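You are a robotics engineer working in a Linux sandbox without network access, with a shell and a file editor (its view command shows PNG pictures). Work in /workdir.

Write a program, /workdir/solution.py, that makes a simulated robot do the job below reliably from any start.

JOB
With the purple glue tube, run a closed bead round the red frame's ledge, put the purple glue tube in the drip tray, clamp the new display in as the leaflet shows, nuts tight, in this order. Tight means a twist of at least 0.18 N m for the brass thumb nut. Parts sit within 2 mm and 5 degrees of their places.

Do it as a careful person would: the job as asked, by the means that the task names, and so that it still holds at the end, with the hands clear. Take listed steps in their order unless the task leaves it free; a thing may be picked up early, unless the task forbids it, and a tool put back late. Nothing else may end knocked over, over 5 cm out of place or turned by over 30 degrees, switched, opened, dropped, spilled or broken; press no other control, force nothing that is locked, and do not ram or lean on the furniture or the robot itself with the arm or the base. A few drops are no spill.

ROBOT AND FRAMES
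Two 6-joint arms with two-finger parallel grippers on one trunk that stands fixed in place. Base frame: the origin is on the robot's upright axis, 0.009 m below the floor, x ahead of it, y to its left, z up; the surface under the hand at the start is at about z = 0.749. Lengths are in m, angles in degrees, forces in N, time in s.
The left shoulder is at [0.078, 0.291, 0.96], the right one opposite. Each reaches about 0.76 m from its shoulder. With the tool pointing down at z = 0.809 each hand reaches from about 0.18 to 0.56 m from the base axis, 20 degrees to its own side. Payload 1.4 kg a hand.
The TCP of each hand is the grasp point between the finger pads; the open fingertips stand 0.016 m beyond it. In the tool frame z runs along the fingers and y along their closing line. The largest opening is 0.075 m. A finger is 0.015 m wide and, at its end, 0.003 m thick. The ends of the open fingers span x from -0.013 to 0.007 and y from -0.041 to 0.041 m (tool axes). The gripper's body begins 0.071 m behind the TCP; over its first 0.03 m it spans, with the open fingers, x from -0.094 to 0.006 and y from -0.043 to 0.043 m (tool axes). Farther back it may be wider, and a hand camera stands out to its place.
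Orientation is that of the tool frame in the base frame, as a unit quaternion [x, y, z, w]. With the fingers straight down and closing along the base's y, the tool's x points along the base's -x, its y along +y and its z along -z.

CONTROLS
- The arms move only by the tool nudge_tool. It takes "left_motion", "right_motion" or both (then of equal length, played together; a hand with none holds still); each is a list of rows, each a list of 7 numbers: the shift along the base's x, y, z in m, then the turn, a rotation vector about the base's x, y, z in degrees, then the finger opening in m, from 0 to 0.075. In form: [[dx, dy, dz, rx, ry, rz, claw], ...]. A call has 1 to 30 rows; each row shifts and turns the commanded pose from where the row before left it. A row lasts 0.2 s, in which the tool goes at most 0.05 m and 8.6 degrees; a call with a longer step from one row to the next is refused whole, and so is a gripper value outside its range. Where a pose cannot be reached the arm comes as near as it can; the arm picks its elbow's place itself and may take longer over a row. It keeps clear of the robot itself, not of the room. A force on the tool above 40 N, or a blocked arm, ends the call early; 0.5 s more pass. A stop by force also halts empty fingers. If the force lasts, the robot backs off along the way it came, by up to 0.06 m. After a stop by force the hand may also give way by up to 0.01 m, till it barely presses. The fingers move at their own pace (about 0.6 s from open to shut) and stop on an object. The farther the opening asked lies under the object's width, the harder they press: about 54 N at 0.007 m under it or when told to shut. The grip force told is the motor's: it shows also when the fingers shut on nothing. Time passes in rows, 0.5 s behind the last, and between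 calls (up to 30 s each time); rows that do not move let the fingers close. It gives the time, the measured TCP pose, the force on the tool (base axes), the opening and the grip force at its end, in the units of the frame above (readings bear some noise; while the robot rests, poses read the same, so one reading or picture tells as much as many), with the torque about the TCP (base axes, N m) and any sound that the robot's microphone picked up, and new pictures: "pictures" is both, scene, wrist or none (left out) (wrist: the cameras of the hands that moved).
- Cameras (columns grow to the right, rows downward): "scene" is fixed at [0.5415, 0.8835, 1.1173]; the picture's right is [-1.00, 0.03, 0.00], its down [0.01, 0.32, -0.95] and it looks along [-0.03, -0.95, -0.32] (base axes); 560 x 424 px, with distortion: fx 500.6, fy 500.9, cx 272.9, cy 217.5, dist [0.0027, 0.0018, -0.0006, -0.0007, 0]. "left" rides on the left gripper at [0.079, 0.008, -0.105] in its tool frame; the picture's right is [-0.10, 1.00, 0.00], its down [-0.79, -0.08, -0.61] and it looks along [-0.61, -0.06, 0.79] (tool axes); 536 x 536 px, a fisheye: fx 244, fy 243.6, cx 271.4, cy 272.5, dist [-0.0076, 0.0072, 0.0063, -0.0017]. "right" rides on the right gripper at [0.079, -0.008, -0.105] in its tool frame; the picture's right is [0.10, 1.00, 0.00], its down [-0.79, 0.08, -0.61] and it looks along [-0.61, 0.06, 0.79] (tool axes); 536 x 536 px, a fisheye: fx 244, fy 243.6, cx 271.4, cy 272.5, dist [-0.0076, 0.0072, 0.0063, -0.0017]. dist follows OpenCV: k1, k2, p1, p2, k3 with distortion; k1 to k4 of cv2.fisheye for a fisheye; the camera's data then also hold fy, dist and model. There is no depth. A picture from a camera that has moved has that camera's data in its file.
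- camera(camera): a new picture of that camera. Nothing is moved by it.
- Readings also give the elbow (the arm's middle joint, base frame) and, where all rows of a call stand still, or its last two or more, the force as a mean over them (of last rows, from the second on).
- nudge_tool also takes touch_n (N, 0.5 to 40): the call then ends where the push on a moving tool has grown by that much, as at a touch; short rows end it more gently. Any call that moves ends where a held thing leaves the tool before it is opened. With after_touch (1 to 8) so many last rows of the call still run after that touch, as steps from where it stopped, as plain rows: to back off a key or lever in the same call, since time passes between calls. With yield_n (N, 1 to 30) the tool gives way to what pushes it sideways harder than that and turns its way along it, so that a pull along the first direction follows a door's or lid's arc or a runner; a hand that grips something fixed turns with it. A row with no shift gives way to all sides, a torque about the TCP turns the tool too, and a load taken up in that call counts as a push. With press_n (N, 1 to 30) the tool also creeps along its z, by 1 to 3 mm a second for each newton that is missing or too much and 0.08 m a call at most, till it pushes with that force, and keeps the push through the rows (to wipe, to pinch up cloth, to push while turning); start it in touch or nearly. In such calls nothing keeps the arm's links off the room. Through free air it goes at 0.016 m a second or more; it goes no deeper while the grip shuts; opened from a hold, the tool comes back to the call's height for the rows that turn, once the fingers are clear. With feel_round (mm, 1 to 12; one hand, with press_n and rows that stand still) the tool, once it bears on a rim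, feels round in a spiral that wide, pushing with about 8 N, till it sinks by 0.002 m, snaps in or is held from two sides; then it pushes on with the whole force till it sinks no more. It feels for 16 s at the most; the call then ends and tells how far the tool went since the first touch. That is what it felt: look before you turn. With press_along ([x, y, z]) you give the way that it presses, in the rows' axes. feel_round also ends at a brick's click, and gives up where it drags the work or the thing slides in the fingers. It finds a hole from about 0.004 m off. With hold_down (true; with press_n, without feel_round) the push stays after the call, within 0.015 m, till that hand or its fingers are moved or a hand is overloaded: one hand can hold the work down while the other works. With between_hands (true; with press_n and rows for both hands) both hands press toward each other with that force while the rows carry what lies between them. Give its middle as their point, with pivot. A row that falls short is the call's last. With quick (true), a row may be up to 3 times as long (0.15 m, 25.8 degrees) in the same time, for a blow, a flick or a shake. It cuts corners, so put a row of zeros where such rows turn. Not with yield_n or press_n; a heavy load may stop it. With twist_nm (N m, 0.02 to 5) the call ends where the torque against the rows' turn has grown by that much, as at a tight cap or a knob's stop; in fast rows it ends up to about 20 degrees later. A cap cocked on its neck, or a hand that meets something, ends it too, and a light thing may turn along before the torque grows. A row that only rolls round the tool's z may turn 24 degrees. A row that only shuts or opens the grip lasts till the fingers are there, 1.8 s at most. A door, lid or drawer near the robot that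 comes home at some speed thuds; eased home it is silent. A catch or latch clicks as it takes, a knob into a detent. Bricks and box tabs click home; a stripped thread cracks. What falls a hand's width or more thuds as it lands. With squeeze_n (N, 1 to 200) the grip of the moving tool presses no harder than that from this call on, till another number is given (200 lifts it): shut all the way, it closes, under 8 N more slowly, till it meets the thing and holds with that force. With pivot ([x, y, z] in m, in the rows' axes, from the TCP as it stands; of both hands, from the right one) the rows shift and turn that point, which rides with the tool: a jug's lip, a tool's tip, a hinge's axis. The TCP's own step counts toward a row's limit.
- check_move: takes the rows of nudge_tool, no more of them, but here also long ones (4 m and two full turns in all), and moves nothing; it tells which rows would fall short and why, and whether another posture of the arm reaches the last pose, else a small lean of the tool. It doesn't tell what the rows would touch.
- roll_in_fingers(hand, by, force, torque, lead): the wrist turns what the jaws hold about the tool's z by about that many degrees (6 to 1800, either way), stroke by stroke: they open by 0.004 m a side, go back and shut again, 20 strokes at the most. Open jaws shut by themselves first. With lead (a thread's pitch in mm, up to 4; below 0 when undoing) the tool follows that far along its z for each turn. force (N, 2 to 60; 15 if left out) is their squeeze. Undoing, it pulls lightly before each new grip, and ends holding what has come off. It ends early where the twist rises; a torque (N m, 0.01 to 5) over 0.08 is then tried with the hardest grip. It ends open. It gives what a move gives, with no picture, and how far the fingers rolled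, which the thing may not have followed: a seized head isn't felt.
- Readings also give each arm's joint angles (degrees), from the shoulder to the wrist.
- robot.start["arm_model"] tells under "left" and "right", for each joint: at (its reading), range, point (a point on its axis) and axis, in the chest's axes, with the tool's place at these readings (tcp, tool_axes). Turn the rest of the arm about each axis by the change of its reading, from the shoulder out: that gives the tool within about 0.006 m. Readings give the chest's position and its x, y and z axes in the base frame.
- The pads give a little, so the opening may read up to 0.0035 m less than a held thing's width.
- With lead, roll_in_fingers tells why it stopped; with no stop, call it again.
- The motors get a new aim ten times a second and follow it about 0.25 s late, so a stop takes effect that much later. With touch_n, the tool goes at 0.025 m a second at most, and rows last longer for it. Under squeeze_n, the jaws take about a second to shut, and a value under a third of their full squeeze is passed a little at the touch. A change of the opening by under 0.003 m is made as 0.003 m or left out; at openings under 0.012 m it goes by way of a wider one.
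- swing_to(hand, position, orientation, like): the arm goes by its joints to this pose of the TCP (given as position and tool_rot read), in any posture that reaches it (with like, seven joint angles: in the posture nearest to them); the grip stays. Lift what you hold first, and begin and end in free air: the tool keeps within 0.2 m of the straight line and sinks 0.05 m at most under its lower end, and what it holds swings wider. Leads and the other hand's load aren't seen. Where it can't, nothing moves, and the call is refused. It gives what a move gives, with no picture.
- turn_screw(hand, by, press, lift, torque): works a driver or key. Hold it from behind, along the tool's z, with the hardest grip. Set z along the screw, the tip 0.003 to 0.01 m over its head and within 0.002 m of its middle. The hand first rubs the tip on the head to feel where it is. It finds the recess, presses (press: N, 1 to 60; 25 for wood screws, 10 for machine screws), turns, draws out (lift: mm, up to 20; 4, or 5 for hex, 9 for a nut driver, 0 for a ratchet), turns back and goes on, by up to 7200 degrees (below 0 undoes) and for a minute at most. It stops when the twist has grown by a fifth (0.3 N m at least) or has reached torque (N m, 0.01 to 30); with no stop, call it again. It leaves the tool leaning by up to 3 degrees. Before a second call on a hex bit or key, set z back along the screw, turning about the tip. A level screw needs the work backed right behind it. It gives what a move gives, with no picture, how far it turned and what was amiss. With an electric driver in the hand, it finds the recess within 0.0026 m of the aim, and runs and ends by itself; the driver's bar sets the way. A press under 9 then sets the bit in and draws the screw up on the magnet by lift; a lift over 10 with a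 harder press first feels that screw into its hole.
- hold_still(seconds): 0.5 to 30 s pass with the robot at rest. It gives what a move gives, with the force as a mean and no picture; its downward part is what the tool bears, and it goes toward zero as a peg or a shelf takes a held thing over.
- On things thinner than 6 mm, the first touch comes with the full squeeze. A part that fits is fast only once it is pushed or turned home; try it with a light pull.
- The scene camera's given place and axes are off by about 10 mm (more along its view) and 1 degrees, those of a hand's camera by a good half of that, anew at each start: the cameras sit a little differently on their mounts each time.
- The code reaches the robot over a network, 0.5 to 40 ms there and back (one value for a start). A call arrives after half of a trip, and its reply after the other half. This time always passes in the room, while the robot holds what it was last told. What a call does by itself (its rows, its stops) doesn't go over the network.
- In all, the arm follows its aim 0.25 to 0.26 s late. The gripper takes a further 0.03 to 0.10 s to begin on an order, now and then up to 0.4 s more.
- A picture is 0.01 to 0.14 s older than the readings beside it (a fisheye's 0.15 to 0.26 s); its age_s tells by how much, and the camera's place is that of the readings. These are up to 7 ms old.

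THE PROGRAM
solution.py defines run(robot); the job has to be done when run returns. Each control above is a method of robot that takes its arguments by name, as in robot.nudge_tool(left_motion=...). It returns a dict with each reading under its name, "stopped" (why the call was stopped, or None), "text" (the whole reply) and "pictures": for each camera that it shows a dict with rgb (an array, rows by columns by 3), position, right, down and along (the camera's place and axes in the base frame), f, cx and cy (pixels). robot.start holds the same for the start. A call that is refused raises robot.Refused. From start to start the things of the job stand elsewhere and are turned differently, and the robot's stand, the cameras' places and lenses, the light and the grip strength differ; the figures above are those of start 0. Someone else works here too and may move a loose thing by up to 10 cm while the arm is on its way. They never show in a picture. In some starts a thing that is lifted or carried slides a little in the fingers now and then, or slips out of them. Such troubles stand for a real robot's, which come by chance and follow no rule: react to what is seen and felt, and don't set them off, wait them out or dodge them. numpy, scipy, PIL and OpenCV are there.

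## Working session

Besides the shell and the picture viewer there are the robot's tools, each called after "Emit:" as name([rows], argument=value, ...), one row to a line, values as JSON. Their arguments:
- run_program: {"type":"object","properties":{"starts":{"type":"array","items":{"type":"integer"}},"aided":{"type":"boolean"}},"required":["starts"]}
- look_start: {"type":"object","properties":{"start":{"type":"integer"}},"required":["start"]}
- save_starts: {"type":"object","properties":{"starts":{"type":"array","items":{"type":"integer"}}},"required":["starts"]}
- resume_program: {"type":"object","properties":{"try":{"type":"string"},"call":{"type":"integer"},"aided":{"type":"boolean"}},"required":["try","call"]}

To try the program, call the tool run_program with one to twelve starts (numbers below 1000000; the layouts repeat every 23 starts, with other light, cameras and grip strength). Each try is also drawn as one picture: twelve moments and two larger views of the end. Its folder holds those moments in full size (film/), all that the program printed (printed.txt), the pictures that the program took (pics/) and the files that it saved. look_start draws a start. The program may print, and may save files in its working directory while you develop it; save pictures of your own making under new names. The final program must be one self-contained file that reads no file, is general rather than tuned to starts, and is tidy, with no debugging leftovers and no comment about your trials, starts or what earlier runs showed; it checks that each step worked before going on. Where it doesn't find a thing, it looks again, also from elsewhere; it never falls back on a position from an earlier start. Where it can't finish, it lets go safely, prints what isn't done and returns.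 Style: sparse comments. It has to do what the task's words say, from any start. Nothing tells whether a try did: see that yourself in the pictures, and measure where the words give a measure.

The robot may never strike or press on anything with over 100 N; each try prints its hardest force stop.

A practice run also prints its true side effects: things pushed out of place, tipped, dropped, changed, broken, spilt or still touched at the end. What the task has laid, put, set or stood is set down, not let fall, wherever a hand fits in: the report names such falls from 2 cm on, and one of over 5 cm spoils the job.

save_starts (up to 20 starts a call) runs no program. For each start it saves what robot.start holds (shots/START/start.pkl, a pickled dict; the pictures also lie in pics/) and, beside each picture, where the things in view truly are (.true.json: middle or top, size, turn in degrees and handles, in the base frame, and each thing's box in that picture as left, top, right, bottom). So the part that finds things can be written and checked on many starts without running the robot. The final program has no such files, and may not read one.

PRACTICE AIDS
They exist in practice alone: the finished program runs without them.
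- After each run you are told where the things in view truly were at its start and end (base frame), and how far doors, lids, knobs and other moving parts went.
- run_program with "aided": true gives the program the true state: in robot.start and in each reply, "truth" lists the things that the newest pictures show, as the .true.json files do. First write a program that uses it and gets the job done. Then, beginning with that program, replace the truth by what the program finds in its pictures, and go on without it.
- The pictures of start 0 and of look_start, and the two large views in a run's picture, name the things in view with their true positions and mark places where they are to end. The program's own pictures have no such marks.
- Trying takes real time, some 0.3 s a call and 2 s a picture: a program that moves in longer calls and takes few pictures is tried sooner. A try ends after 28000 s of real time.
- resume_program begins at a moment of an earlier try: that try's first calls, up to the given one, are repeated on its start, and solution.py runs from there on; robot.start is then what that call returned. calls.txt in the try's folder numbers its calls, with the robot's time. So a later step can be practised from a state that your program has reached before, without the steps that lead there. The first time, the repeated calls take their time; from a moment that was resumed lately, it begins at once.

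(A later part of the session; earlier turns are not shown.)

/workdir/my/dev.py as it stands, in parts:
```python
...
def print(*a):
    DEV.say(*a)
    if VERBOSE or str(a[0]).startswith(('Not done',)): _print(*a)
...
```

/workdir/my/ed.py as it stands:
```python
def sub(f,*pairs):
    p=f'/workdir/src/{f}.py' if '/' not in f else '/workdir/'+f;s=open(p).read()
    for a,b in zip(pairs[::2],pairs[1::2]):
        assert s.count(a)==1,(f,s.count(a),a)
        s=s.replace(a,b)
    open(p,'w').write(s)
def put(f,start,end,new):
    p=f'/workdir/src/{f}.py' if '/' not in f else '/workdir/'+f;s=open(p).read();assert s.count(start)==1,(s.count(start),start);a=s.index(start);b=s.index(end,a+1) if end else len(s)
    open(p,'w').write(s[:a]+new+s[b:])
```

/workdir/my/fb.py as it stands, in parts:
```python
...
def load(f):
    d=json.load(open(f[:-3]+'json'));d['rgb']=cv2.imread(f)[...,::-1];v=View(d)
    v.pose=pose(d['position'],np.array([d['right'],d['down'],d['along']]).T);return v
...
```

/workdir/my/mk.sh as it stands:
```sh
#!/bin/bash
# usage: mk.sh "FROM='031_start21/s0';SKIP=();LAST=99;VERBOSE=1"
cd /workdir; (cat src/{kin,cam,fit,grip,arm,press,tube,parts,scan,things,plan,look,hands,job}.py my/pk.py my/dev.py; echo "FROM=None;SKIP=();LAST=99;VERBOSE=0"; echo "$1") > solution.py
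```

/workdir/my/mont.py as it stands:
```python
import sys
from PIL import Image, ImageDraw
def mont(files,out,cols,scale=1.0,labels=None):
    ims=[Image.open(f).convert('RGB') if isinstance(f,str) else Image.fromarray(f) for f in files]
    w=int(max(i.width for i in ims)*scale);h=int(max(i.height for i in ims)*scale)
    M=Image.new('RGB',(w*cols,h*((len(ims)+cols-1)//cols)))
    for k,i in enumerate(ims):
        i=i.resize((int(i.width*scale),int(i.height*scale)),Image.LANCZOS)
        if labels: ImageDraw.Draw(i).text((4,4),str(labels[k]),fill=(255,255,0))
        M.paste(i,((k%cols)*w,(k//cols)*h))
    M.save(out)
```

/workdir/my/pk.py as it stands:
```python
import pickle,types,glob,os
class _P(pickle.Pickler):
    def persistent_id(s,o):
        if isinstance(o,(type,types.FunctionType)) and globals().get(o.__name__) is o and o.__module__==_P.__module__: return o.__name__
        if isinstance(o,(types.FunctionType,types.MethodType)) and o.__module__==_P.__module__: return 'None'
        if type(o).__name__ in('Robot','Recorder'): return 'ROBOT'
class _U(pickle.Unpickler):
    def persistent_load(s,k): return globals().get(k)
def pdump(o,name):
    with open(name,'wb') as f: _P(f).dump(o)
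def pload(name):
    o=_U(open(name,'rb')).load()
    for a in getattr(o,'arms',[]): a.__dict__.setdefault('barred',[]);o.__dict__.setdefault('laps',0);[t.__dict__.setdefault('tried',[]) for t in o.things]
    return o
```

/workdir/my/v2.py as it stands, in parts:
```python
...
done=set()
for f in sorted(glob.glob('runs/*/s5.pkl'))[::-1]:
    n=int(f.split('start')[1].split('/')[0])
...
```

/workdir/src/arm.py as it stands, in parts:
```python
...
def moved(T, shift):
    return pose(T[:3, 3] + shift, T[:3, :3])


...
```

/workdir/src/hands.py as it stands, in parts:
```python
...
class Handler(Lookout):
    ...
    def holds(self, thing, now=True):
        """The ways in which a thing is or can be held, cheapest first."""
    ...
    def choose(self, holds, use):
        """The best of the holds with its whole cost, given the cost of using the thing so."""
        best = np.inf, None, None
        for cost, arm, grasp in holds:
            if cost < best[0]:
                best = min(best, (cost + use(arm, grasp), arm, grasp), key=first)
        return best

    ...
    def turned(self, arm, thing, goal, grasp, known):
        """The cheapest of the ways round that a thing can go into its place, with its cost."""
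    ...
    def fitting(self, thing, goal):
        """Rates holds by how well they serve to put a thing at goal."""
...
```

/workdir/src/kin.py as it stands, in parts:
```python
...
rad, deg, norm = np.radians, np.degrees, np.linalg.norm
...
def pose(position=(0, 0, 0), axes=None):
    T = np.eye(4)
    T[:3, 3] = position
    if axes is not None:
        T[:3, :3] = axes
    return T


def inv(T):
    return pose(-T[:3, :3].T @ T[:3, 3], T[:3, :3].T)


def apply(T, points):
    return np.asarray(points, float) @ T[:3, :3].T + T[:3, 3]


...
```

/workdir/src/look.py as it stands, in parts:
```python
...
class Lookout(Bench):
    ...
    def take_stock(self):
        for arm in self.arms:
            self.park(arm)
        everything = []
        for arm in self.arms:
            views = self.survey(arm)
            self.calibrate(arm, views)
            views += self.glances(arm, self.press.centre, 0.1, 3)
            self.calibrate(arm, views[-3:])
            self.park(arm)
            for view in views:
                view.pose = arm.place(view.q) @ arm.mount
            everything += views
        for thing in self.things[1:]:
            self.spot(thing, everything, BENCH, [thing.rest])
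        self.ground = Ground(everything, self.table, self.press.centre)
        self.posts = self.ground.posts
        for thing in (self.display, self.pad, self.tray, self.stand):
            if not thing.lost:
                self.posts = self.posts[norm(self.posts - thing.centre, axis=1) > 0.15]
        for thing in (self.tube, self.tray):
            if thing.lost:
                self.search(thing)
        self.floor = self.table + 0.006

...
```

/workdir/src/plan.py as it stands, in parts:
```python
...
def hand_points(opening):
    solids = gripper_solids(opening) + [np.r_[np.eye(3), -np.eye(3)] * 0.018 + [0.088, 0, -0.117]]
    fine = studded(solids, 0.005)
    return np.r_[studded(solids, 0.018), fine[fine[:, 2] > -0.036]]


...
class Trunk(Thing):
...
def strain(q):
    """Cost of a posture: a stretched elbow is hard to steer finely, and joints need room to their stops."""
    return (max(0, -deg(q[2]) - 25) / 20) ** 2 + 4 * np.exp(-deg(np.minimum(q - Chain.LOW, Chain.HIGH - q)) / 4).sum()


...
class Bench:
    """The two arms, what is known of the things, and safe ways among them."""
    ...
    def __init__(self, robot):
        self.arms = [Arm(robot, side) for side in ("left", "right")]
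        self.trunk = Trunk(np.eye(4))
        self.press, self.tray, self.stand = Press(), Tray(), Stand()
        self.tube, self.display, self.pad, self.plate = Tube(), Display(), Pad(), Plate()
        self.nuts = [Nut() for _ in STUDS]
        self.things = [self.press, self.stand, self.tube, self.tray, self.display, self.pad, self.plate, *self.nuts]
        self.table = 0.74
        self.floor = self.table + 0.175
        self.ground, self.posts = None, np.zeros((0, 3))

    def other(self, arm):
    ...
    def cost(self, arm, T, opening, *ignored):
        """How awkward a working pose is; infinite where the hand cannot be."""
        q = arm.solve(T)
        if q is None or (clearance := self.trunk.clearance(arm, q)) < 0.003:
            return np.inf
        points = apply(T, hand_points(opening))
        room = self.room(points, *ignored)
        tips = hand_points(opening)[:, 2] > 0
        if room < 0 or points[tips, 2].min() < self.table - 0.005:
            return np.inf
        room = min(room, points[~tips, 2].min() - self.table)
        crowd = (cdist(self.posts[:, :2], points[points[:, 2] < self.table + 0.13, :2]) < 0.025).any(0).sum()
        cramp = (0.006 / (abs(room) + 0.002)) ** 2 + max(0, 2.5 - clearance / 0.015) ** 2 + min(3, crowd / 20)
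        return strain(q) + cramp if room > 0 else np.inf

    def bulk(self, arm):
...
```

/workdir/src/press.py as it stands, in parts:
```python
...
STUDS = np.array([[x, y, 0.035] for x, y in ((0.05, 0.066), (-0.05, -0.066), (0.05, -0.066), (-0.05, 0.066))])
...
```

View /workdir/my/m0.png

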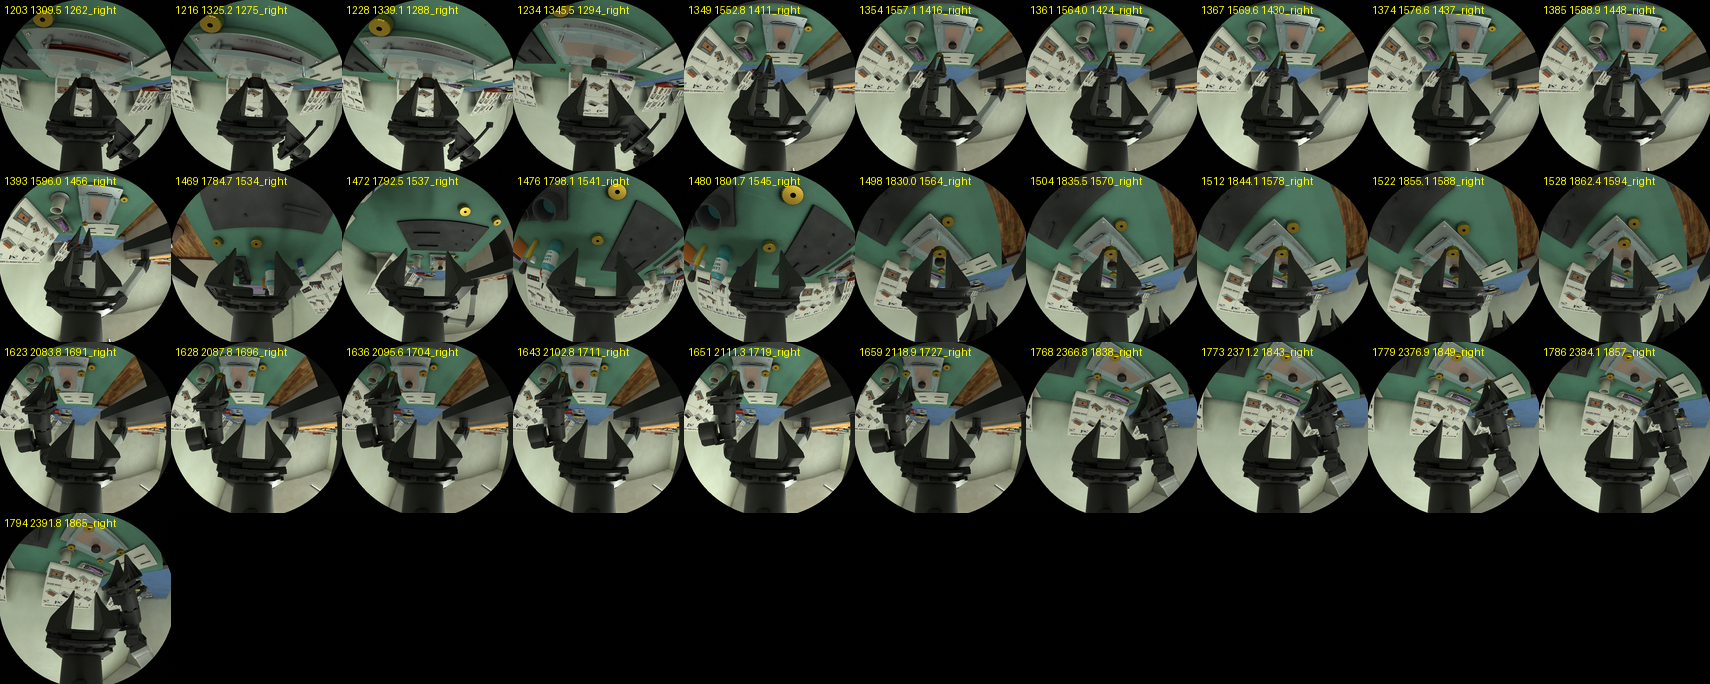

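```bash
cd /workdir && python - <<'EOF'
import cv2,glob,numpy as np,json,os
fs=sorted(glob.glob('runs/082_start226/film/*.png'))
for f in fs:
    a=cv2.imread(f).astype(int);m=(a[...,0]-a[...,2]>45)&(a[...,1]-a[...,2]>45)&(abs(a[...,0]-a[...,1])<18);m[:a.shape[0]//2]=0
    n,l,s,c=cv2.connectedComponentsWithStats(m.astype(np.uint8));k=1+s[1:,4].argmax() if n>1 else 0
    print(os.path.basename(f),s[k],c[k].round(1))
for f in sorted(glob.glob('runs/082_start226/pics/*.json'),key=lambda f:int(os.path.basename(f).split('_')[0])):
    d=json.load(open(f));p=np.array(d['position'])
    if np.linalg.norm(p-[.517,-.302,.85])<.22: print(os.path.basename(f),p.round(3),np.round(d['along'],2),np.round(d['down'],2))
EOF
```

```text
00_0s.png [     0      0    640    400 256000] [319.5 199.5]
01_79s.png [     0      0    640    400 256000] [319.5 199.5]
02_162s.png [     0      0    640    400 256000] [319.5 199.5]
03_308s.png [     0      0    640    400 256000] [319.5 199.5]
04_583s.png [     0      0    640    400 256000] [319.5 199.5]
05_796s.png [     0      0    640    400 256000] [319.5 199.5]
06_1086s.png [     0      0    640    400 256000] [319.5 199.5]
07_1337s.png [     0      0    640    400 256000] [319.5 199.5]
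08_1830s.png [     0      0    640    400 256000] [319.5 199.5]
09_2506s.png [     0      0    640    400 256000] [319.5 199.5]
10_2778s.png [     0      0    640    400 256000] [319.5 199.5]
11_3183s.png [     0      0    640    400 256000] [319.5 199.5]
558_right.json [ 0.435 -0.167  0.905] [0.07 0.99 0.15] [-0.03 -0.15  0.99]
567_right.json [ 0.435 -0.167  0.905] [0.07 0.99 0.15] [-0.03 -0.15  0.99]
575_right.json [ 0.435 -0.167  0.905] [0.07 0.99 0.15] [-0.03 -0.15  0.99]
580_right.json [ 0.435 -0.167  0.905] [0.07 0.99 0.15] [-0.03 -0.15  0.99]
589_right.json [ 0.435 -0.167  0.905] [0.07 0.99 0.15] [-0.03 -0.15  0.99]
599_right.json [ 0.435 -0.167  0.905] [0.07 0.99 0.15] [-0.03 -0.15  0.99]
606_right.json [ 0.435 -0.167  0.905] [0.07 0.99 0.15] [-0.03 -0.15  0.99]
615_right.json [ 0.435 -0.167  0.905] [0.07 0.99 0.15] [-0.03 -0.15  0.99]
625_right.json [ 0.435 -0.167  0.905] [0.07 0.99 0.15] [-0.03 -0.15  0.99]
634_right.json [ 0.435 -0.167  0.905] [0.07 0.99 0.15] [-0.03 -0.15  0.99]
642_right.json [ 0.435 -0.167  0.905] [0.07 0.99 0.15] [-0.03 -0.15  0.99]
651_right.json [ 0.435 -0.167  0.905] [0.07 0.99 0.15] [-0.03 -0.15  0.99]
660_right.json [ 0.435 -0.167  0.905] [0.07 0.99 0.15] [-0.03 -0.15  0.99]
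668_right.json [ 0.435 -0.167  0.905] [0.07 0.99 0.15] [-0.03 -0.15  0.99]
675_right.json [ 0.435 -0.167  0.905] [0.07 0.99 0.15] [-0.03 -0.15  0.99]
683_right.json [ 0.435 -0.167  0.905] [0.07 0.99 0.15] [-0.03 -0.15  0.99]
695_right.json [ 0.435 -0.167  0.905] [0.07 0.99 0.15] [-0.03 -0.15  0.99]
704_right.json [ 0.435 -0.167  0.905] [0.07 0.99 0.15] [-0.03 -0.15  0.99]
1112_right.json [ 0.558 -0.27   0.824] [ 0.25  0.96 -0.08] [0.03 0.07 1.  ]
1120_right.json [ 0.554 -0.268  0.799] [ 0.24  0.97 -0.08] [0.04 0.07 1.  ]
1537_right.json [ 0.542 -0.293  0.903] [-0.1   0.92 -0.38] [-0.01  0.38  0.92]
1541_right.json [ 0.354 -0.242  0.876] [ 0.76  0.23 -0.61] [0.56 0.24 0.79]
1545_right.json [ 0.354 -0.247  0.855] [ 0.76  0.23 -0.61] [0.56 0.24 0.79]
```

```bash
cd /workdir && cmp solution.py old/solution_082.py && echo "final build intact" && sed -n '/class Ground/,$p' src/scan.py && python -c "
import sys;sys.path.insert(0,'my')
from mont import mont
import glob,os
ps=sorted(glob.glob('runs/082_start226/pics/*_right.png'),key=lambda f:int(os.path.basename(f).split('_')[0]))
ps=[p for p in ps if 1100<=int(os.path.basename(p).split('_')[0])<=1121]
mont(ps,'my/m0.png',3,0.7,[os.path.basename(p) for p in ps])
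mont(sorted(glob.glob('runs/082_start226/film/*.png'))[5:9],'my/m1.png',2,1.0,['796','1086','1337','1830'])"; grep -n "^10[4-9][0-9] " runs/082_start226/calls.txt | grep camera
```

```text
final build intact
class Ground:
    """Where the green mat lies bare, and where unknown things stand up from it."""

    GRID = BENCH[::3, ::3]

    def __init__(self, views, table, middle):
        flat = tones(views, self.GRID + Z * table)
        cast = np.ma.median(flat - np.ma.median(flat, 0), (1, 2), keepdims=True)
        ground = np.ma.median(flat - cast, 0)
        near = np.ma.compress_rows(ground[norm((self.GRID - middle)[..., :2], axis=2) < 0.25])
        green = np.median(near[near @ GREEN >= np.percentile(near @ GREEN, 45)], 0)
        off = ground - green
        self.bare = (off.std(2) < 0.05).filled(False)
        self.dull = (ground.std(2) < 0.15).filled(False) & ~self.bare
        mat = ndimage.binary_opening((off[..., 1] - off[..., ::2].max(2) > -0.07).filled(False))
        mat = cv2.fillConvexPoly(mat.astype(np.uint8), cv2.convexHull(np.argwhere(mat.T)), 1)
        mat = ndimage.binary_erosion(mat, iterations=6, border_value=1)
        posts = []
        for height in (0.03, 0.045, 0.06):
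            layer = tones(views, self.GRID + Z * (table + height)) - cast
            usual = np.ma.median(layer, 0)
            alike = (((layer - usual).std(3) < 0.09).mean(0) > 0.7) & (layer.count(0)[..., 0] >= 3)
            vivid = ((usual - green).std(2) > 0.11) & (usual.std(2) > 0.15)
            posts.append(self.GRID[mat & (alike & vivid).filled(False)] + Z * (table + height))
        self.posts = np.concatenate(posts)
        self.dull &= mat

    def cells(self, points):
        return tuple(np.clip(np.round((points - self.GRID[0, 0])[..., :2] / (3 * CELL)), 0, np.subtract(self.bare.shape, 1)).astype(int).T)

    def free(self, beside=None):
        """How far each cell is from anything but the mat, or the flat sheet under a given point."""
        sheets, _ = ndimage.label(self.dull)
        clear = self.bare if beside is None else self.bare | self.dull & (sheets == sheets[self.cells(beside)])
        return ndimage.distance_transform_edt(ndimage.binary_closing(clear)) * 3 * CELL
1041:1041 1116.2 s camera
1043:1043 1117.2 s camera
1047:1047 1122.6 s camera
1049:1049 1123.7 s camera
1053:1053 1133.8 s camera
1056:1056 1139.3 s camera
1063:1063 1147.0 s camera
1082:1082 1179.4 s camera
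1084:1084 1180.5 s camera
1087:1087 1183.9 s camera
1089:1089 1185.1 s camera
1094:1094 1190.8 s camera
1096:1096 1192.0 s camera
```

View /workdir/my/m0.png

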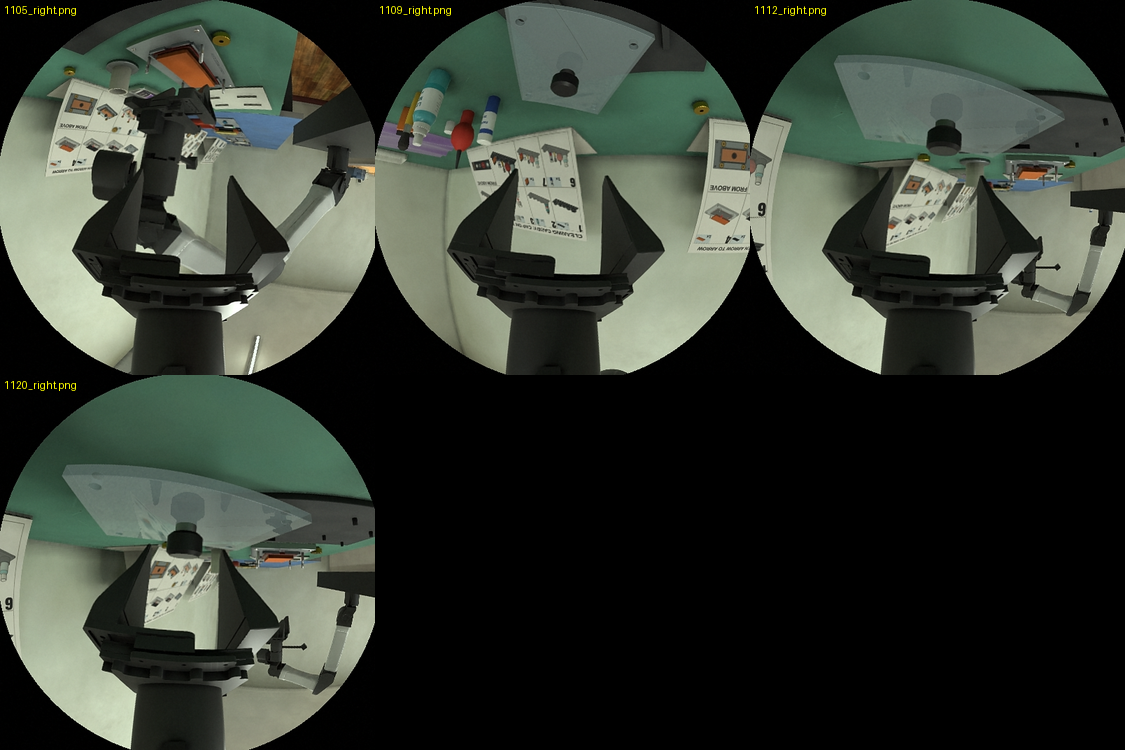

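View /workdir/my/m1.png

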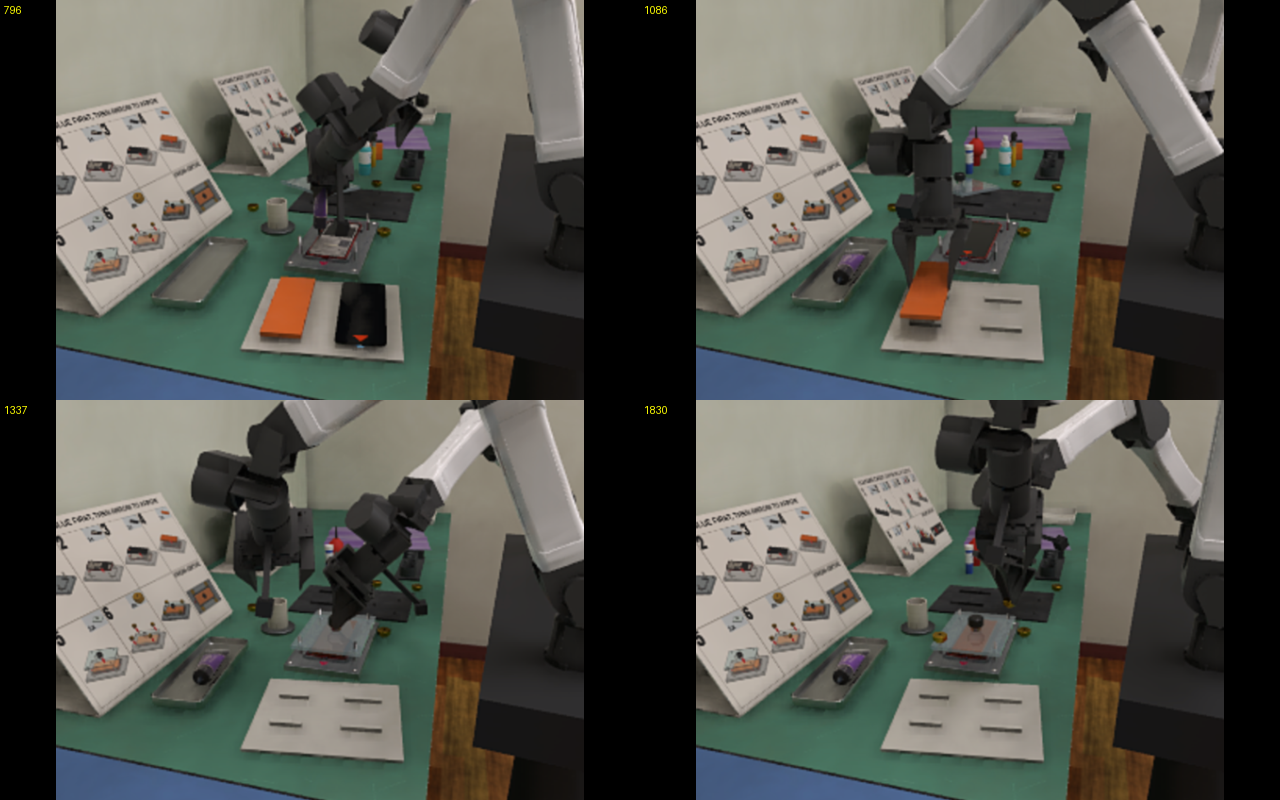

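```bash
cd /workdir && cp -r src old/src_082 && cat > my/v3.py <<'EOF'
import sys,glob; sys.path.insert(0,'my')
from com import *
base=Bench.cost
def fr(self,arm,T,opening,*ig):
    c=base(self,arm,T,opening,*ig)
    if c==np.inf: return c
    p=apply(T,hand_points(opening)[hand_points(opening)[:,2]<-.06])
    aside=abs(apply(inv(self.press.pose),p)[:,1])
    return c+40*max(0,(self.table+np.clip(1.8*(aside-.37)+.05,0,.13)-p[:,2]).max())
R={'mister':.018,'swab':.012,'blower':.022,'brush':.008,'squeegee':.02}
done=set()
for f in sorted(glob.glob('runs/*/s5.pkl'))[::-1]:
    n=int(f.split('start')[1].split('/')[0])
    if n%23 in done or n%23%2!=int(sys.argv[1]): continue
    try:
        job=pload(f);p=job.plate;out=[];C={}
        for a in job.arms:
            a.barred=[]
            for l in a.log:
                if isinstance(l[0],str):
                    for t in l[5] or []:
                        for k in R:
                            if k in t['name']: C[k]=apply(job.press.pose@inv(job.true),t['centre'])
        job.trunk=Trunk(np.eye(4))
        if p.lost or not C: continue
        def room(T,op):
            P=apply(T,hand_points(op))
            return 1000*min(np.hypot(np.maximum(norm(P[:,:2]-c[:2],axis=1)-R[k],0),np.maximum(P[:,2]-(2*c[2]-job.table),0)).min() for k,c in C.items())
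        goal=moved(job.press.pose,Z*.038);was=p.pose
        nut=min((x for x in job.nuts if not x.lost),key=lambda x:min(norm(x.centre-c) for c in C.values()))
        for fn in (base,fr):
            Bench.cost=fn;p.pose=was
            c,arm,g=job.choose(job.holds(p),job.fitting(p,goal));G=job.turned(arm,p,goal,g,{})[1]
            eye=apply(inv(job.press.pose)@G@g,arm.mount[:3,3]);a=room(p.pose@g,p.gape)
            p.pose=moved(job.press.pose,Z*.0155)
            c2,arm2,g2=job.choose(job.holds(nut),job.fitting(nut,job.press.pose@pose(STUDS[1])))
            out.append('c%4.1f t%3.0f az%4.0f R%4.0f nut c%4.1f R%4.0f'%(c,deg(math.acos(-g[2,2])),deg(math.atan2(abs(eye[1]),eye[0])),a,c2,room(nut.pose@g2,nut.gape)))
        m=C.get('mister',Z);print('%2d'%(n%23),' | '.join(out),'aside %.0f posts %d'%(1000*min(abs(apply(inv(job.press.pose),c)[1]) for c in C.values()),(norm(job.posts[:,:2]-m[:2],axis=1)<.04).sum()),flush=True);done.add(n%23)
    except Exception as e: print(f,repr(e)[:60])
EOF
time (python my/v3.py 0 > /tmp/a0 & python my/v3.py 1 > /tmp/a1; wait); sort -n /tmp/a0 /tmp/a1
```

```text
 0 c 1.2 t 35 az 161 R 223 nut c 0.7 R  10 | c 1.2 t 35 az 161 R 223 nut c 1.8 R  10 aside 449 posts 5
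runs/054_start123/s5.pkl ValueError('matmul: Input operand 1 does not have enough dim
runs/063_start169/s5.pkl ValueError('matmul: Input operand 1 does not have enough dim
 1 c 0.5 t 15 az 175 R 128 nut c 0.3 R  13 | c 0.5 t 15 az 175 R 128 nut c 0.7 R  30 aside 449 posts 7
 2 c 1.1 t 30 az 162 R 135 nut c 0.6 R 118 | c 1.1 t 30 az 162 R 135 nut c 0.6 R 118 aside 450 posts 7
 3 c 4.5 t 55 az  87 R 173 nut c 0.6 R  81 | c 4.5 t 55 az  87 R 173 nut c 1.3 R  81 aside 451 posts 4
 4 c 0.8 t 25 az 165 R 165 nut c 0.4 R   0 | c 0.8 t 25 az 165 R 165 nut c 0.6 R  22 aside 449 posts 4
 5 c 2.1 t 50 az 147 R 154 nut c 0.9 R  64 | c 2.1 t 50 az 147 R 154 nut c 1.4 R  49 aside 451 posts 2
 6 c 0.7 t 15 az 172 R  50 nut c 0.3 R  39 | c 0.7 t 15 az 172 R  50 nut c 0.7 R  60 aside 449 posts 9
 7 c 0.8 t 25 az 160 R  78 nut c 0.3 R  63 | c 0.8 t 25 az 160 R  78 nut c 0.6 R  66 aside 448 posts 7
 9 c 0.6 t 15 az 179 R  46 nut c 0.6 R 246 | c 0.6 t 15 az 179 R  46 nut c 0.6 R 246 aside 450 posts 6
10 c 1.1 t 30 az 147 R  46 nut c 2.0 R 121 | c 1.2 t 35 az 158 R  61 nut c 2.0 R 121 aside 448 posts 7
11 c 1.2 t 35 az 156 R  63 nut c16.7 R 177 | c 1.5 t 35 az 166 R  62 nut c16.7 R 177 aside 451 posts 7
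12 c 1.7 t 45 az 173 R  86 nut c 0.4 R  20 | c 1.7 t 45 az 173 R  86 nut c 0.7 R  20 aside 449 posts 5
13 c 0.6 t 20 az 166 R  84 nut c 0.3 R  64 | c 0.6 t 20 az 166 R  84 nut c 0.6 R  65 aside 451 posts 8
14 c 0.5 t 15 az 177 R 132 nut c 0.3 R  17 | c 0.5 t 15 az 177 R 132 nut c 1.3 R  17 aside 449 posts 8
15 c 2.8 t 55 az 142 R 121 nut c 0.3 R  88 | c 2.8 t 55 az 142 R 121 nut c 0.3 R  88 aside 449 posts 8
16 c 0.6 t 15 az 177 R 165 nut c 0.3 R  31 | c 0.6 t 15 az 177 R 165 nut c 0.7 R  31 aside 451 posts 7
17 c 0.6 t 20 az 174 R 175 nut c 0.3 R  74 | c 0.6 t 20 az 174 R 175 nut c 0.3 R 107 aside 449 posts 7
18 c 1.1 t 30 az 154 R  94 nut c 0.3 R  54 | c 1.1 t 30 az 154 R  94 nut c 0.6 R  58 aside 450 posts 7
19 c 1.9 t 45 az 166 R   5 nut c 0.6 R  39 | c 2.9 t 45 az  96 R  91 nut c 0.9 R  44 aside 451 posts 8
20 c 0.9 t 30 az 165 R  93 nut c 0.4 R  66 | c 0.9 t 30 az 165 R  93 nut c 0.4 R  66 aside 450 posts 7
21 c 0.7 t 20 az 155 R 103 nut c 0.3 R  30 | c 0.7 t 20 az 155 R 103 nut c 0.6 R  74 aside 450 posts 7
22 c 0.8 t 20 az 167 R  86 nut c 0.7 R  99 | c 0.8 t 20 az 167 R  86 nut c 1.4 R 150 aside 450 posts 3
real	0m17.682s
user	0m31.624s
sys	0m0.216s
```

```bash
cd /workdir && python - <<'EOF'
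import sys,glob; sys.path.insert(0,'my')
from com import *
k=0
for f in sorted(glob.glob('runs/*/s0.pkl'))[::-1][:70]:
    try: job=pload(f);P=apply(inv(job.press.pose),job.posts)
    except Exception: continue
    k+=1;Q=P[abs(P[:,1])<.41]
    if len(Q): print(f[5:-7],len(P),(Q[:4,:2]*1000).round().tolist())
print(k,'runs')
s=open('my/v3.py').read()
s=s.replace("    return c+40*max(0,(self.table+np.clip(1.8*(aside-.37)+.05,0,.13)-p[:,2]).max())",
"""    P=apply(T,hand_points(opening))
    d=np.hypot(cdist(self.posts[:,:2],P[:,:2]),np.maximum(P[:,2]-self.table-.1,0)).min(initial=1)
    old=(cdist(self.posts[:, :2], P[P[:, 2] < self.table + 0.13, :2]) < 0.025).any(0).sum()
    return c-min(3,old/20)+8*max(0,1-d/.07)**2""")
open('my/v3.py','w').write(s)
EOF
(python my/v3.py 0 > /tmp/a0 & python my/v3.py 1 > /tmp/a1; wait); sort -n /tmp/a0 /tmp/a1 | grep -v Error | cut -c1-95
```

```text
081_start213 128 [[44.0, -128.0], [286.0, -105.0], [286.0, -96.0], [286.0, -87.0]]
081_start1056 134 [[294.0, -132.0], [303.0, -132.0], [303.0, -114.0], [298.0, 75.0]]
080_start213 126 [[35.0, -127.0], [287.0, -104.0], [286.0, -95.0], [286.0, -86.0]]
074_start1056 138 [[294.0, -133.0], [303.0, -132.0], [303.0, -123.0], [298.0, 74.0]]
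074_start1002 119 [[9.0, -410.0], [292.0, 226.0], [292.0, 235.0], [291.0, 244.0]]
073_start1091 140 [[-17.0, -238.0], [327.0, -183.0], [282.0, -173.0], [287.0, 34.0]]
073_start1077 122 [[168.0, 325.0], [286.0, -77.0], [294.0, -23.0], [306.0, -62.0]]
073_start1062 107 [[-90.0, -157.0], [-91.0, -148.0], [292.0, 157.0], [300.0, 175.0]]
073_start1056 127 [[294.0, -132.0], [303.0, -132.0], [303.0, -123.0], [303.0, -114.0]]
073_start1055 100 [[354.0, -72.0], [298.0, -49.0], [307.0, -48.0], [307.0, -39.0]]
073_start1052 137 [[352.0, -148.0], [316.0, -148.0], [316.0, -139.0], [325.0, -157.0]]
073_start1039 100 [[20.0, -405.0], [297.0, 48.0], [271.0, 38.0], [270.0, 47.0]]
073_start1021 228 [[326.0, 95.0], [326.0, 104.0], [329.0, 221.0], [335.0, 113.0]]
073_start1002 104 [[19.0, -409.0], [291.0, 228.0], [290.0, 237.0], [305.0, 130.0]]
073_start1000 500 [[329.0, -90.0], [329.0, -81.0], [330.0, -72.0], [330.0, -63.0]]
066_start190 119 [[35.0, -132.0], [309.0, 100.0], [318.0, 100.0], [318.0, 109.0]]
063_start183 101 [[254.0, -133.0], [260.0, -79.0], [281.0, -122.0], [280.0, -113.0]]
063_start179 120 [[309.0, 250.0], [273.0, 28.0], [272.0, 37.0], [282.0, 29.0]]
063_start178 127 [[352.0, -156.0], [310.0, 159.0], [310.0, 168.0], [311.0, 330.0]]
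063_start177 175 [[361.0, -132.0], [12.0, -407.0], [335.0, -144.0], [334.0, -135.0]]
063_start169 248 [[329.0, 124.0], [349.0, -82.0], [349.0, -73.0], [348.0, -64.0]]
063_start164 134 [[297.0, 320.0], [306.0, 319.0], [300.0, 94.0], [315.0, 319.0]]
062_start179 147 [[308.0, 259.0], [273.0, 28.0], [272.0, 37.0], [282.0, 29.0]]
056_start158 144 [[84.0, 325.0], [93.0, 326.0], [102.0, 327.0], [303.0, -46.0]]
056_start153 801 [[-114.0, 389.0], [-105.0, 389.0], [-106.0, 398.0], [-107.0, 407.0]]
056_start152 170 [[290.0, -86.0], [290.0, -31.0], [316.0, -82.0], [315.0, -73.0]]
056_start151 164 [[320.0, 133.0], [319.0, 142.0], [313.0, 241.0], [328.0, 143.0]]
056_start149 146 [[322.0, 223.0], [310.0, -100.0], [331.0, 232.0], [332.0, 241.0]]
056_start148 227 [[288.0, -181.0], [288.0, -172.0], [288.0, -163.0], [288.0, -154.0]]
056_start147 162 [[291.0, -111.0], [293.0, -57.0], [307.0, 104.0], [309.0, -112.0]]
056_start145 185 [[323.0, -129.0], [321.0, -111.0], [330.0, -110.0], [340.0, -118.0]]
056_start144 80 [[42.0, -128.0], [285.0, -98.0], [285.0, -89.0], [282.0, 100.0]]
056_start142 266 [[269.0, 37.0], [269.0, 46.0], [268.0, 55.0], [278.0, 38.0]]
056_start139 144 [[-123.0, -273.0], [303.0, -37.0], [303.0, -28.0], [302.0, -19.0]]
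056_start138 470 [[342.0, -131.0], [341.0, -122.0], [340.0, -113.0], [350.0, -121.0]]
054_start137 199 [[-136.0, 329.0], [263.0, -133.0], [259.0, -79.0], [280.0, -123.0]]
054_start136 99 [[246.0, 326.0], [255.0, 326.0], [264.0, 326.0], [285.0, -141.0]]
054_start134 112 [[309.0, 251.0], [318.0, 250.0], [319.0, 259.0], [294.0, -20.0]]
054_start133 1048 [[-134.0, 376.0], [-125.0, 377.0], [-127.0, 386.0], [-116.0, 378.0]]
054_start132 144 [[343.0, -149.0], [353.0, -140.0], [301.0, 68.0], [310.0, 59.0]]
054_start131 143 [[337.0, -143.0], [336.0, -134.0], [335.0, -125.0], [334.0, -117.0]]
054_start130 108 [[-38.0, -301.0]]
054_start127 110 [[320.0, 82.0], [330.0, 74.0]]
054_start123 222 [[-11.0, -279.0], [346.0, -84.0], [345.0, -75.0], [345.0, -66.0]]
054_start120 75 [[305.0, 91.0], [314.0, 82.0], [314.0, 91.0]]
054_start118 116 [[287.0, -128.0], [290.0, -74.0], [300.0, 97.0], [309.0, 97.0]]
054_start117 201 [[-47.0, -231.0], [353.0, 233.0], [353.0, 242.0], [361.0, 134.0]]
052_start94 153 [[-47.0, -240.0], [360.0, 136.0], [315.0, 118.0], [315.0, 127.0]]
052_start92 119 [[278.0, -140.0], [287.0, -139.0], [305.0, -138.0], [304.0, -129.0]]
052_start114 135 [[278.0, -126.0], [277.0, -117.0], [277.0, -108.0], [276.0, -99.0]]
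052_start113 71 [[294.0, -141.0], [294.0, -132.0], [303.0, -132.0], [302.0, -123.0]]
052_start112 326 [[72.0, 332.0], [82.0, 324.0], [81.0, 333.0], [307.0, -39.0]]
052_start111 215 [[311.0, 247.0], [313.0, 256.0], [314.0, 264.0], [319.0, 236.0]]
052_start109 196 [[-108.0, -351.0], [337.0, 177.0], [300.0, 69.0], [309.0, 60.0]]
052_start106 257 [[320.0, 128.0], [319.0, 137.0], [327.0, 139.0], [335.0, 149.0]]
052_start105 152 [[317.0, 128.0], [317.0, 137.0], [316.0, 146.0], [310.0, 245.0]]
052_start103 203 [[329.0, -83.0], [330.0, -74.0], [330.0, -65.0], [331.0, -56.0]]
047_start87 878 [[-140.0, 347.0], [-141.0, 356.0], [-131.0, 348.0], [-132.0, 357.0]]
047_start85 28 [[349.0, -140.0], [348.0, -131.0], [347.0, -122.0], [359.0, -148.0]]
047_start81 111 [[299.0, 169.0], [281.0, 167.0], [318.0, 90.0], [328.0, 82.0]]
047_start79 371 [[-139.0, 308.0], [-139.0, 317.0], [-139.0, 326.0], [-130.0, 308.0]]
047_start78 221 [[337.0, -85.0], [347.0, -77.0], [298.0, 105.0], [307.0, 105.0]]
047_start77 234 [[-9.0, -278.0], [365.0, -63.0], [313.0, -94.0], [322.0, -93.0]]
047_start76 203 [[-93.0, -324.0], [311.0, -104.0], [363.0, -81.0], [353.0, 208.0]]
047_start75 136 [[262.0, -122.0], [260.0, 319.0], [288.0, -103.0], [288.0, -94.0]]
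70 runs
 0 c 1.2 t 35 az 161 R 223 nut c 0.7 R  10 | c 1.2 t 35 az 161 R 223 nut c 2.1 R  22 aside 449 
 1 c 0.5 t 15 az 175 R 128 nut c 0.3 R  13 | c 0.5 t 15 az 175 R 128 nut c 1.2 R  30 aside 449 
 2 c 1.1 t 30 az 162 R 135 nut c 0.6 R 118 | c 1.1 t 30 az 162 R 135 nut c 3.0 R 118 aside 450 
 3 c 4.5 t 55 az  87 R 173 nut c 0.6 R  81 | c 4.5 t 55 az  87 R 173 nut c 0.6 R  81 aside 451 
 4 c 0.8 t 25 az 165 R 165 nut c 0.4 R   0 | c 0.8 t 25 az 165 R 165 nut c 0.4 R  22 aside 449 
 5 c 2.1 t 50 az 147 R 154 nut c 0.9 R  64 | c 2.1 t 50 az 147 R 154 nut c 0.9 R  70 aside 451 
 6 c 0.7 t 15 az 172 R  50 nut c 0.3 R  39 | c 1.0 t 25 az 171 R  64 nut c 0.5 R  60 aside 449 
 7 c 0.8 t 25 az 160 R  78 nut c 0.3 R  63 | c 0.8 t 20 az 160 R  83 nut c 0.6 R  64 aside 448 
 9 c 0.6 t 15 az 179 R  46 nut c 0.6 R 246 | c 0.6 t 15 az 179 R  46 nut c 0.6 R 246 aside 450 
10 c 1.1 t 30 az 147 R  46 nut c 2.0 R 121 | c 1.2 t 35 az 168 R  65 nut c 3.4 R 112 aside 448 
11 c 1.2 t 35 az 156 R  63 nut c16.7 R 177 | c 1.5 t 35 az 156 R  63 nut c16.7 R 177 aside 451 
12 c 1.7 t 45 az 173 R  86 nut c 0.4 R  20 | c 1.7 t 45 az 173 R  86 nut c 1.3 R  20 aside 449 
13 c 0.6 t 20 az 166 R  84 nut c 0.3 R  64 | c 0.6 t 20 az 166 R  84 nut c 0.8 R  46 aside 451 
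14 c 0.5 t 15 az 177 R 132 nut c 0.3 R  17 | c 0.5 t 15 az 177 R 132 nut c 2.1 R  17 aside 449 
15 c 2.8 t 55 az 142 R 121 nut c 0.3 R  88 | c 2.8 t 55 az 142 R 121 nut c 0.3 R  88 aside 449 
16 c 0.6 t 15 az 177 R 165 nut c 0.3 R  31 | c 0.6 t 15 az 177 R 165 nut c 2.0 R  31 aside 451 
17 c 0.6 t 20 az 174 R 175 nut c 0.3 R  74 | c 0.6 t 20 az 174 R 175 nut c 0.3 R 107 aside 449 
18 c 1.1 t 30 az 154 R  94 nut c 0.3 R  54 | c 1.1 t 30 az 154 R  94 nut c 0.5 R  57 aside 450 
19 c 1.9 t 45 az 166 R   5 nut c 0.6 R  39 | c 2.9 t 45 az  96 R  91 nut c 1.9 R  51 aside 451 
20 c 0.9 t 30 az 165 R  93 nut c 0.4 R  66 | c 0.9 t 30 az 165 R  93 nut c 0.4 R 116 aside 450 
21 c 0.7 t 20 az 155 R 103 nut c 0.3 R  30 | c 0.7 t 20 az 155 R 103 nut c 0.3 R  70 aside 450 
22 c 0.8 t 20 az 167 R  86 nut c 0.7 R  99 | c 0.8 t 20 az 167 R  86 nut c 0.7 R  99 aside 450 
```

```bash
cd /workdir && cat > my/e2.py <<'EOF'
import sys; sys.path.insert(0,'my')
from ed import *
sub('plan','''        self.ground, self.posts = None, np.zeros((0, 3))
''','''        self.ground = None
        self.posts = self.bottles = np.zeros((0, 3))
''','''        crowd = (cdist(self.posts[:, :2], points[points[:, 2] < self.table + 0.13, :2]) < 0.025).any(0).sum()
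''','''        low = points[points[:, 2] < self.table + 0.13, :2]
        crowd = (cdist(self.posts[:, :2], low) < 0.025).any(0).sum()
        toppling = 8 * (1 - cdist(self.bottles[:, :2], low).min(initial=0.07) / 0.07) ** 2
''','''        return strain(q) + cramp if room > 0 else np.inf
''','''        return strain(q) + cramp + toppling if room > 0 else np.inf
''')
sub('look','''                self.posts = self.posts[norm(self.posts - thing.centre, axis=1) > 0.15]
''','''                self.posts = self.posts[norm(self.posts - thing.centre, axis=1) > 0.15]
        self.bottles = self.posts[abs(apply(inv(self.press.pose), self.posts)[:, 1]) > 0.41]
''')
s=open('my/v3.py').read()
s=s.replace("for fn in (base,fr):\n            Bench.cost=fn;","for lim in (9,.41):\n            job.bottles=job.posts[abs(apply(inv(job.press.pose),job.posts)[:,1])>lim];")
open('my/v3.py','w').write(s)
EOF
python my/e2.py && (python my/v3.py 0 > /tmp/a0 & python my/v3.py 1 > /tmp/a1; wait); sort -n /tmp/a0 /tmp/a1 | grep -v Error | cut -c1-86
python - <<'EOF'
import sys,glob; sys.path.insert(0,'/workdir/my')
from com import *
print('empty ok',apply(np.eye(4),np.zeros((0,3))).shape)
k=0
for f in sorted(glob.glob('/workdir/runs/*/s0.pkl'))[::-1][:60]:
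    try:
        job=pload(f);job.trunk=Trunk(np.eye(4))
        for a in job.arms: a.barred=[]
        out=[]
        for lim in (9,.41):
            job.bottles=job.posts[abs(apply(inv(job.press.pose),job.posts)[:,1])>lim]
            out.append([job.choose(job.holds(t),job.fitting(t,moved(job.press.pose,Z*.01)))[0] for t in (job.display,job.pad) if not t.lost])
        k+=1
        if not np.allclose(*out,atol=.05): print(f[14:-7],out)
    except Exception as e: pass
print(k,'runs compared for display and pad')
EOF
```

```text
 0 c 1.2 t 35 az 161 R 223 nut c 0.7 R  10 | c 1.2 t 35 az 161 R 223 nut c 2.3 R  22 a
 1 c 0.5 t 15 az 175 R 128 nut c 0.3 R  13 | c 0.5 t 15 az 175 R 128 nut c 1.7 R  30 a
 2 c 1.1 t 30 az 162 R 135 nut c 0.6 R 118 | c 1.1 t 30 az 162 R 135 nut c 0.6 R 118 a
 3 c 4.5 t 55 az  87 R 173 nut c 0.6 R  81 | c 4.5 t 55 az  87 R 173 nut c 0.6 R  81 a
 4 c 0.8 t 25 az 165 R 165 nut c 0.4 R   0 | c 0.8 t 25 az 165 R 165 nut c 0.5 R   8 a
 5 c 2.1 t 50 az 147 R 154 nut c 0.9 R  64 | c 2.1 t 50 az 147 R 154 nut c 0.9 R  70 a
 6 c 0.7 t 15 az 172 R  50 nut c 0.3 R  39 | c 0.9 t 25 az 171 R  64 nut c 0.5 R  60 a
 7 c 0.8 t 25 az 160 R  78 nut c 0.3 R  63 | c 0.8 t 20 az 160 R  83 nut c 0.6 R  64 a
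 9 c 0.6 t 15 az 179 R  46 nut c 0.6 R 246 | c 0.6 t 15 az 179 R  46 nut c 0.6 R 246 a
10 c 1.1 t 30 az 147 R  46 nut c 2.0 R 121 | c 1.2 t 35 az 168 R  65 nut c 2.0 R 121 a
11 c 1.2 t 35 az 156 R  63 nut c16.7 R 177 | c 1.5 t 35 az 156 R  63 nut c16.7 R 177 a
12 c 1.7 t 45 az 173 R  86 nut c 0.4 R  20 | c 1.7 t 45 az 173 R  86 nut c 1.4 R  34 a
13 c 0.6 t 20 az 166 R  84 nut c 0.3 R  64 | c 0.6 t 20 az 166 R  84 nut c 0.6 R  65 a
14 c 0.5 t 15 az 177 R 132 nut c 0.3 R  17 | c 0.5 t 15 az 177 R 132 nut c 2.1 R  17 a
15 c 2.8 t 55 az 142 R 121 nut c 0.3 R  88 | c 2.8 t 55 az 142 R 121 nut c 0.3 R  88 a
16 c 0.6 t 15 az 177 R 165 nut c 0.3 R  31 | c 0.6 t 15 az 177 R 165 nut c 1.6 R  31 a
17 c 0.6 t 20 az 174 R 175 nut c 0.3 R  74 | c 0.6 t 20 az 174 R 175 nut c 0.3 R 107 a
18 c 1.1 t 30 az 154 R  94 nut c 0.3 R  54 | c 1.1 t 30 az 154 R  94 nut c 0.5 R  57 a
19 c 1.9 t 45 az 166 R   5 nut c 0.6 R  39 | c 2.9 t 45 az  96 R  91 nut c 1.9 R  51 a
20 c 0.9 t 30 az 165 R  93 nut c 0.4 R  66 | c 0.9 t 30 az 165 R  93 nut c 0.4 R 116 a
21 c 0.7 t 20 az 155 R 103 nut c 0.3 R  30 | c 0.7 t 20 az 155 R 103 nut c 0.3 R  70 a
22 c 0.8 t 20 az 167 R  86 nut c 0.7 R  99 | c 0.8 t 20 az 167 R  86 nut c 0.7 R  99 a
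empty ok (0, 3)
054_start133 [[np.float64(2.8345881639791135), np.float64(1.9825311744147227)], [np.float64(2.8345881639791135), np.float64(2.568153497004473)]]
60 runs compared for display and pad
```

```bash
cd /workdir && python - <<'EOF'
import sys; sys.path.insert(0,'my')
from ed import *
sub('plan','''        low = points[points[:, 2] < self.table + 0.13, :2]
        crowd = (cdist(self.posts[:, :2], low) < 0.025).any(0).sum()
        toppling = 8 * (1 - cdist(self.bottles[:, :2], low).min(initial=0.07) / 0.07) ** 2
''','''        crowd = (cdist(self.posts[:, :2], points[points[:, 2] < self.table + 0.13, :2]) < 0.025).any(0).sum()
        margins = np.hypot(cdist(self.bottles[:, :2], points[:, :2]).min(0, initial=0.07), np.maximum(points[:, 2] - self.table - 0.1, 0))
        toppling = 8 * max(0, 1 - margins.min() / 0.07) ** 2
''')
EOF
(python my/v3.py 0 > /tmp/a0 & python my/v3.py 1 > /tmp/a1; wait); sort -n /tmp/a0 /tmp/a1 | grep -v Error | cut -c1-3,44-84 | paste - - ; my/mk.sh "" && DRY=4 timeout 400 python my/smoke.py 0 2>&1 | tail -3; python my/final.py && cp solution.py old/solution_083.py && diff old/solution_082.py solution.py
```

```text
 0 | c 1.2 t 35 az 161 R 223 nut c 2.1 R  22	 1 | c 0.5 t 15 az 175 R 128 nut c 1.2 R  30
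 2 | c 1.1 t 30 az 162 R 135 nut c 0.6 R 118	 3 | c 4.5 t 55 az  87 R 173 nut c 0.6 R  81
 4 | c 0.8 t 25 az 165 R 165 nut c 0.4 R  22	 5 | c 2.1 t 50 az 147 R 154 nut c 0.9 R  70
 6 | c 0.9 t 25 az 171 R  64 nut c 0.5 R  60	 7 | c 0.8 t 20 az 160 R  83 nut c 0.6 R  64
 9 | c 0.6 t 15 az 179 R  46 nut c 0.6 R 246	10 | c 1.2 t 35 az 168 R  65 nut c 2.0 R 121
11 | c 1.5 t 35 az 156 R  63 nut c16.7 R 177	12 | c 1.7 t 45 az 173 R  86 nut c 1.3 R  20
13 | c 0.6 t 20 az 166 R  84 nut c 0.6 R  46	14 | c 0.5 t 15 az 177 R 132 nut c 2.1 R  17
15 | c 2.8 t 55 az 142 R 121 nut c 0.3 R  88	16 | c 0.6 t 15 az 177 R 165 nut c 1.6 R  31
17 | c 0.6 t 20 az 174 R 175 nut c 0.3 R 107	18 | c 1.1 t 30 az 154 R  94 nut c 0.5 R  57
19 | c 2.9 t 45 az  96 R  91 nut c 1.9 R  51	20 | c 0.9 t 30 az 165 R  93 nut c 0.4 R 116
21 | c 0.7 t 20 az 155 R 103 nut c 0.3 R  70	22 | c 0.8 t 20 az 167 R  86 nut c 0.7 R  99
0 6 108 138 230 287 387 501 689 747 914 984 1187 1256 1424 1485 1497 cpu 41
unused []
 in showing {'T'}
lines 2416 longest 150 False
1384c1384,1385
<         self.ground, self.posts = None, np.zeros((0, 3))
---
>         self.ground = None
>         self.posts = self.bottles = np.zeros((0, 3))
1407a1409,1410
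>         margins = np.hypot(cdist(self.bottles[:, :2], points[:, :2]).min(0, initial=0.07), np.maximum(points[:, 2] - self.table - 0.1, 0))
>         toppling = 8 * max(0, 1 - margins.min() / 0.07) ** 2
1409c1412
<         return strain(q) + cramp if room > 0 else np.inf
---
>         return strain(q) + cramp + toppling if room > 0 else np.inf
1595a1599
>         self.bottles = self.posts[abs(apply(inv(self.press.pose), self.posts)[:, 1]) > 0.41]
```

```bash
cd /workdir && cmp solution.py old/solution_083.py && echo "final build intact" && grep -c DEV solution.py; python -c "import solution; print('imports')"
```

```text
final build intact
0
imports
```

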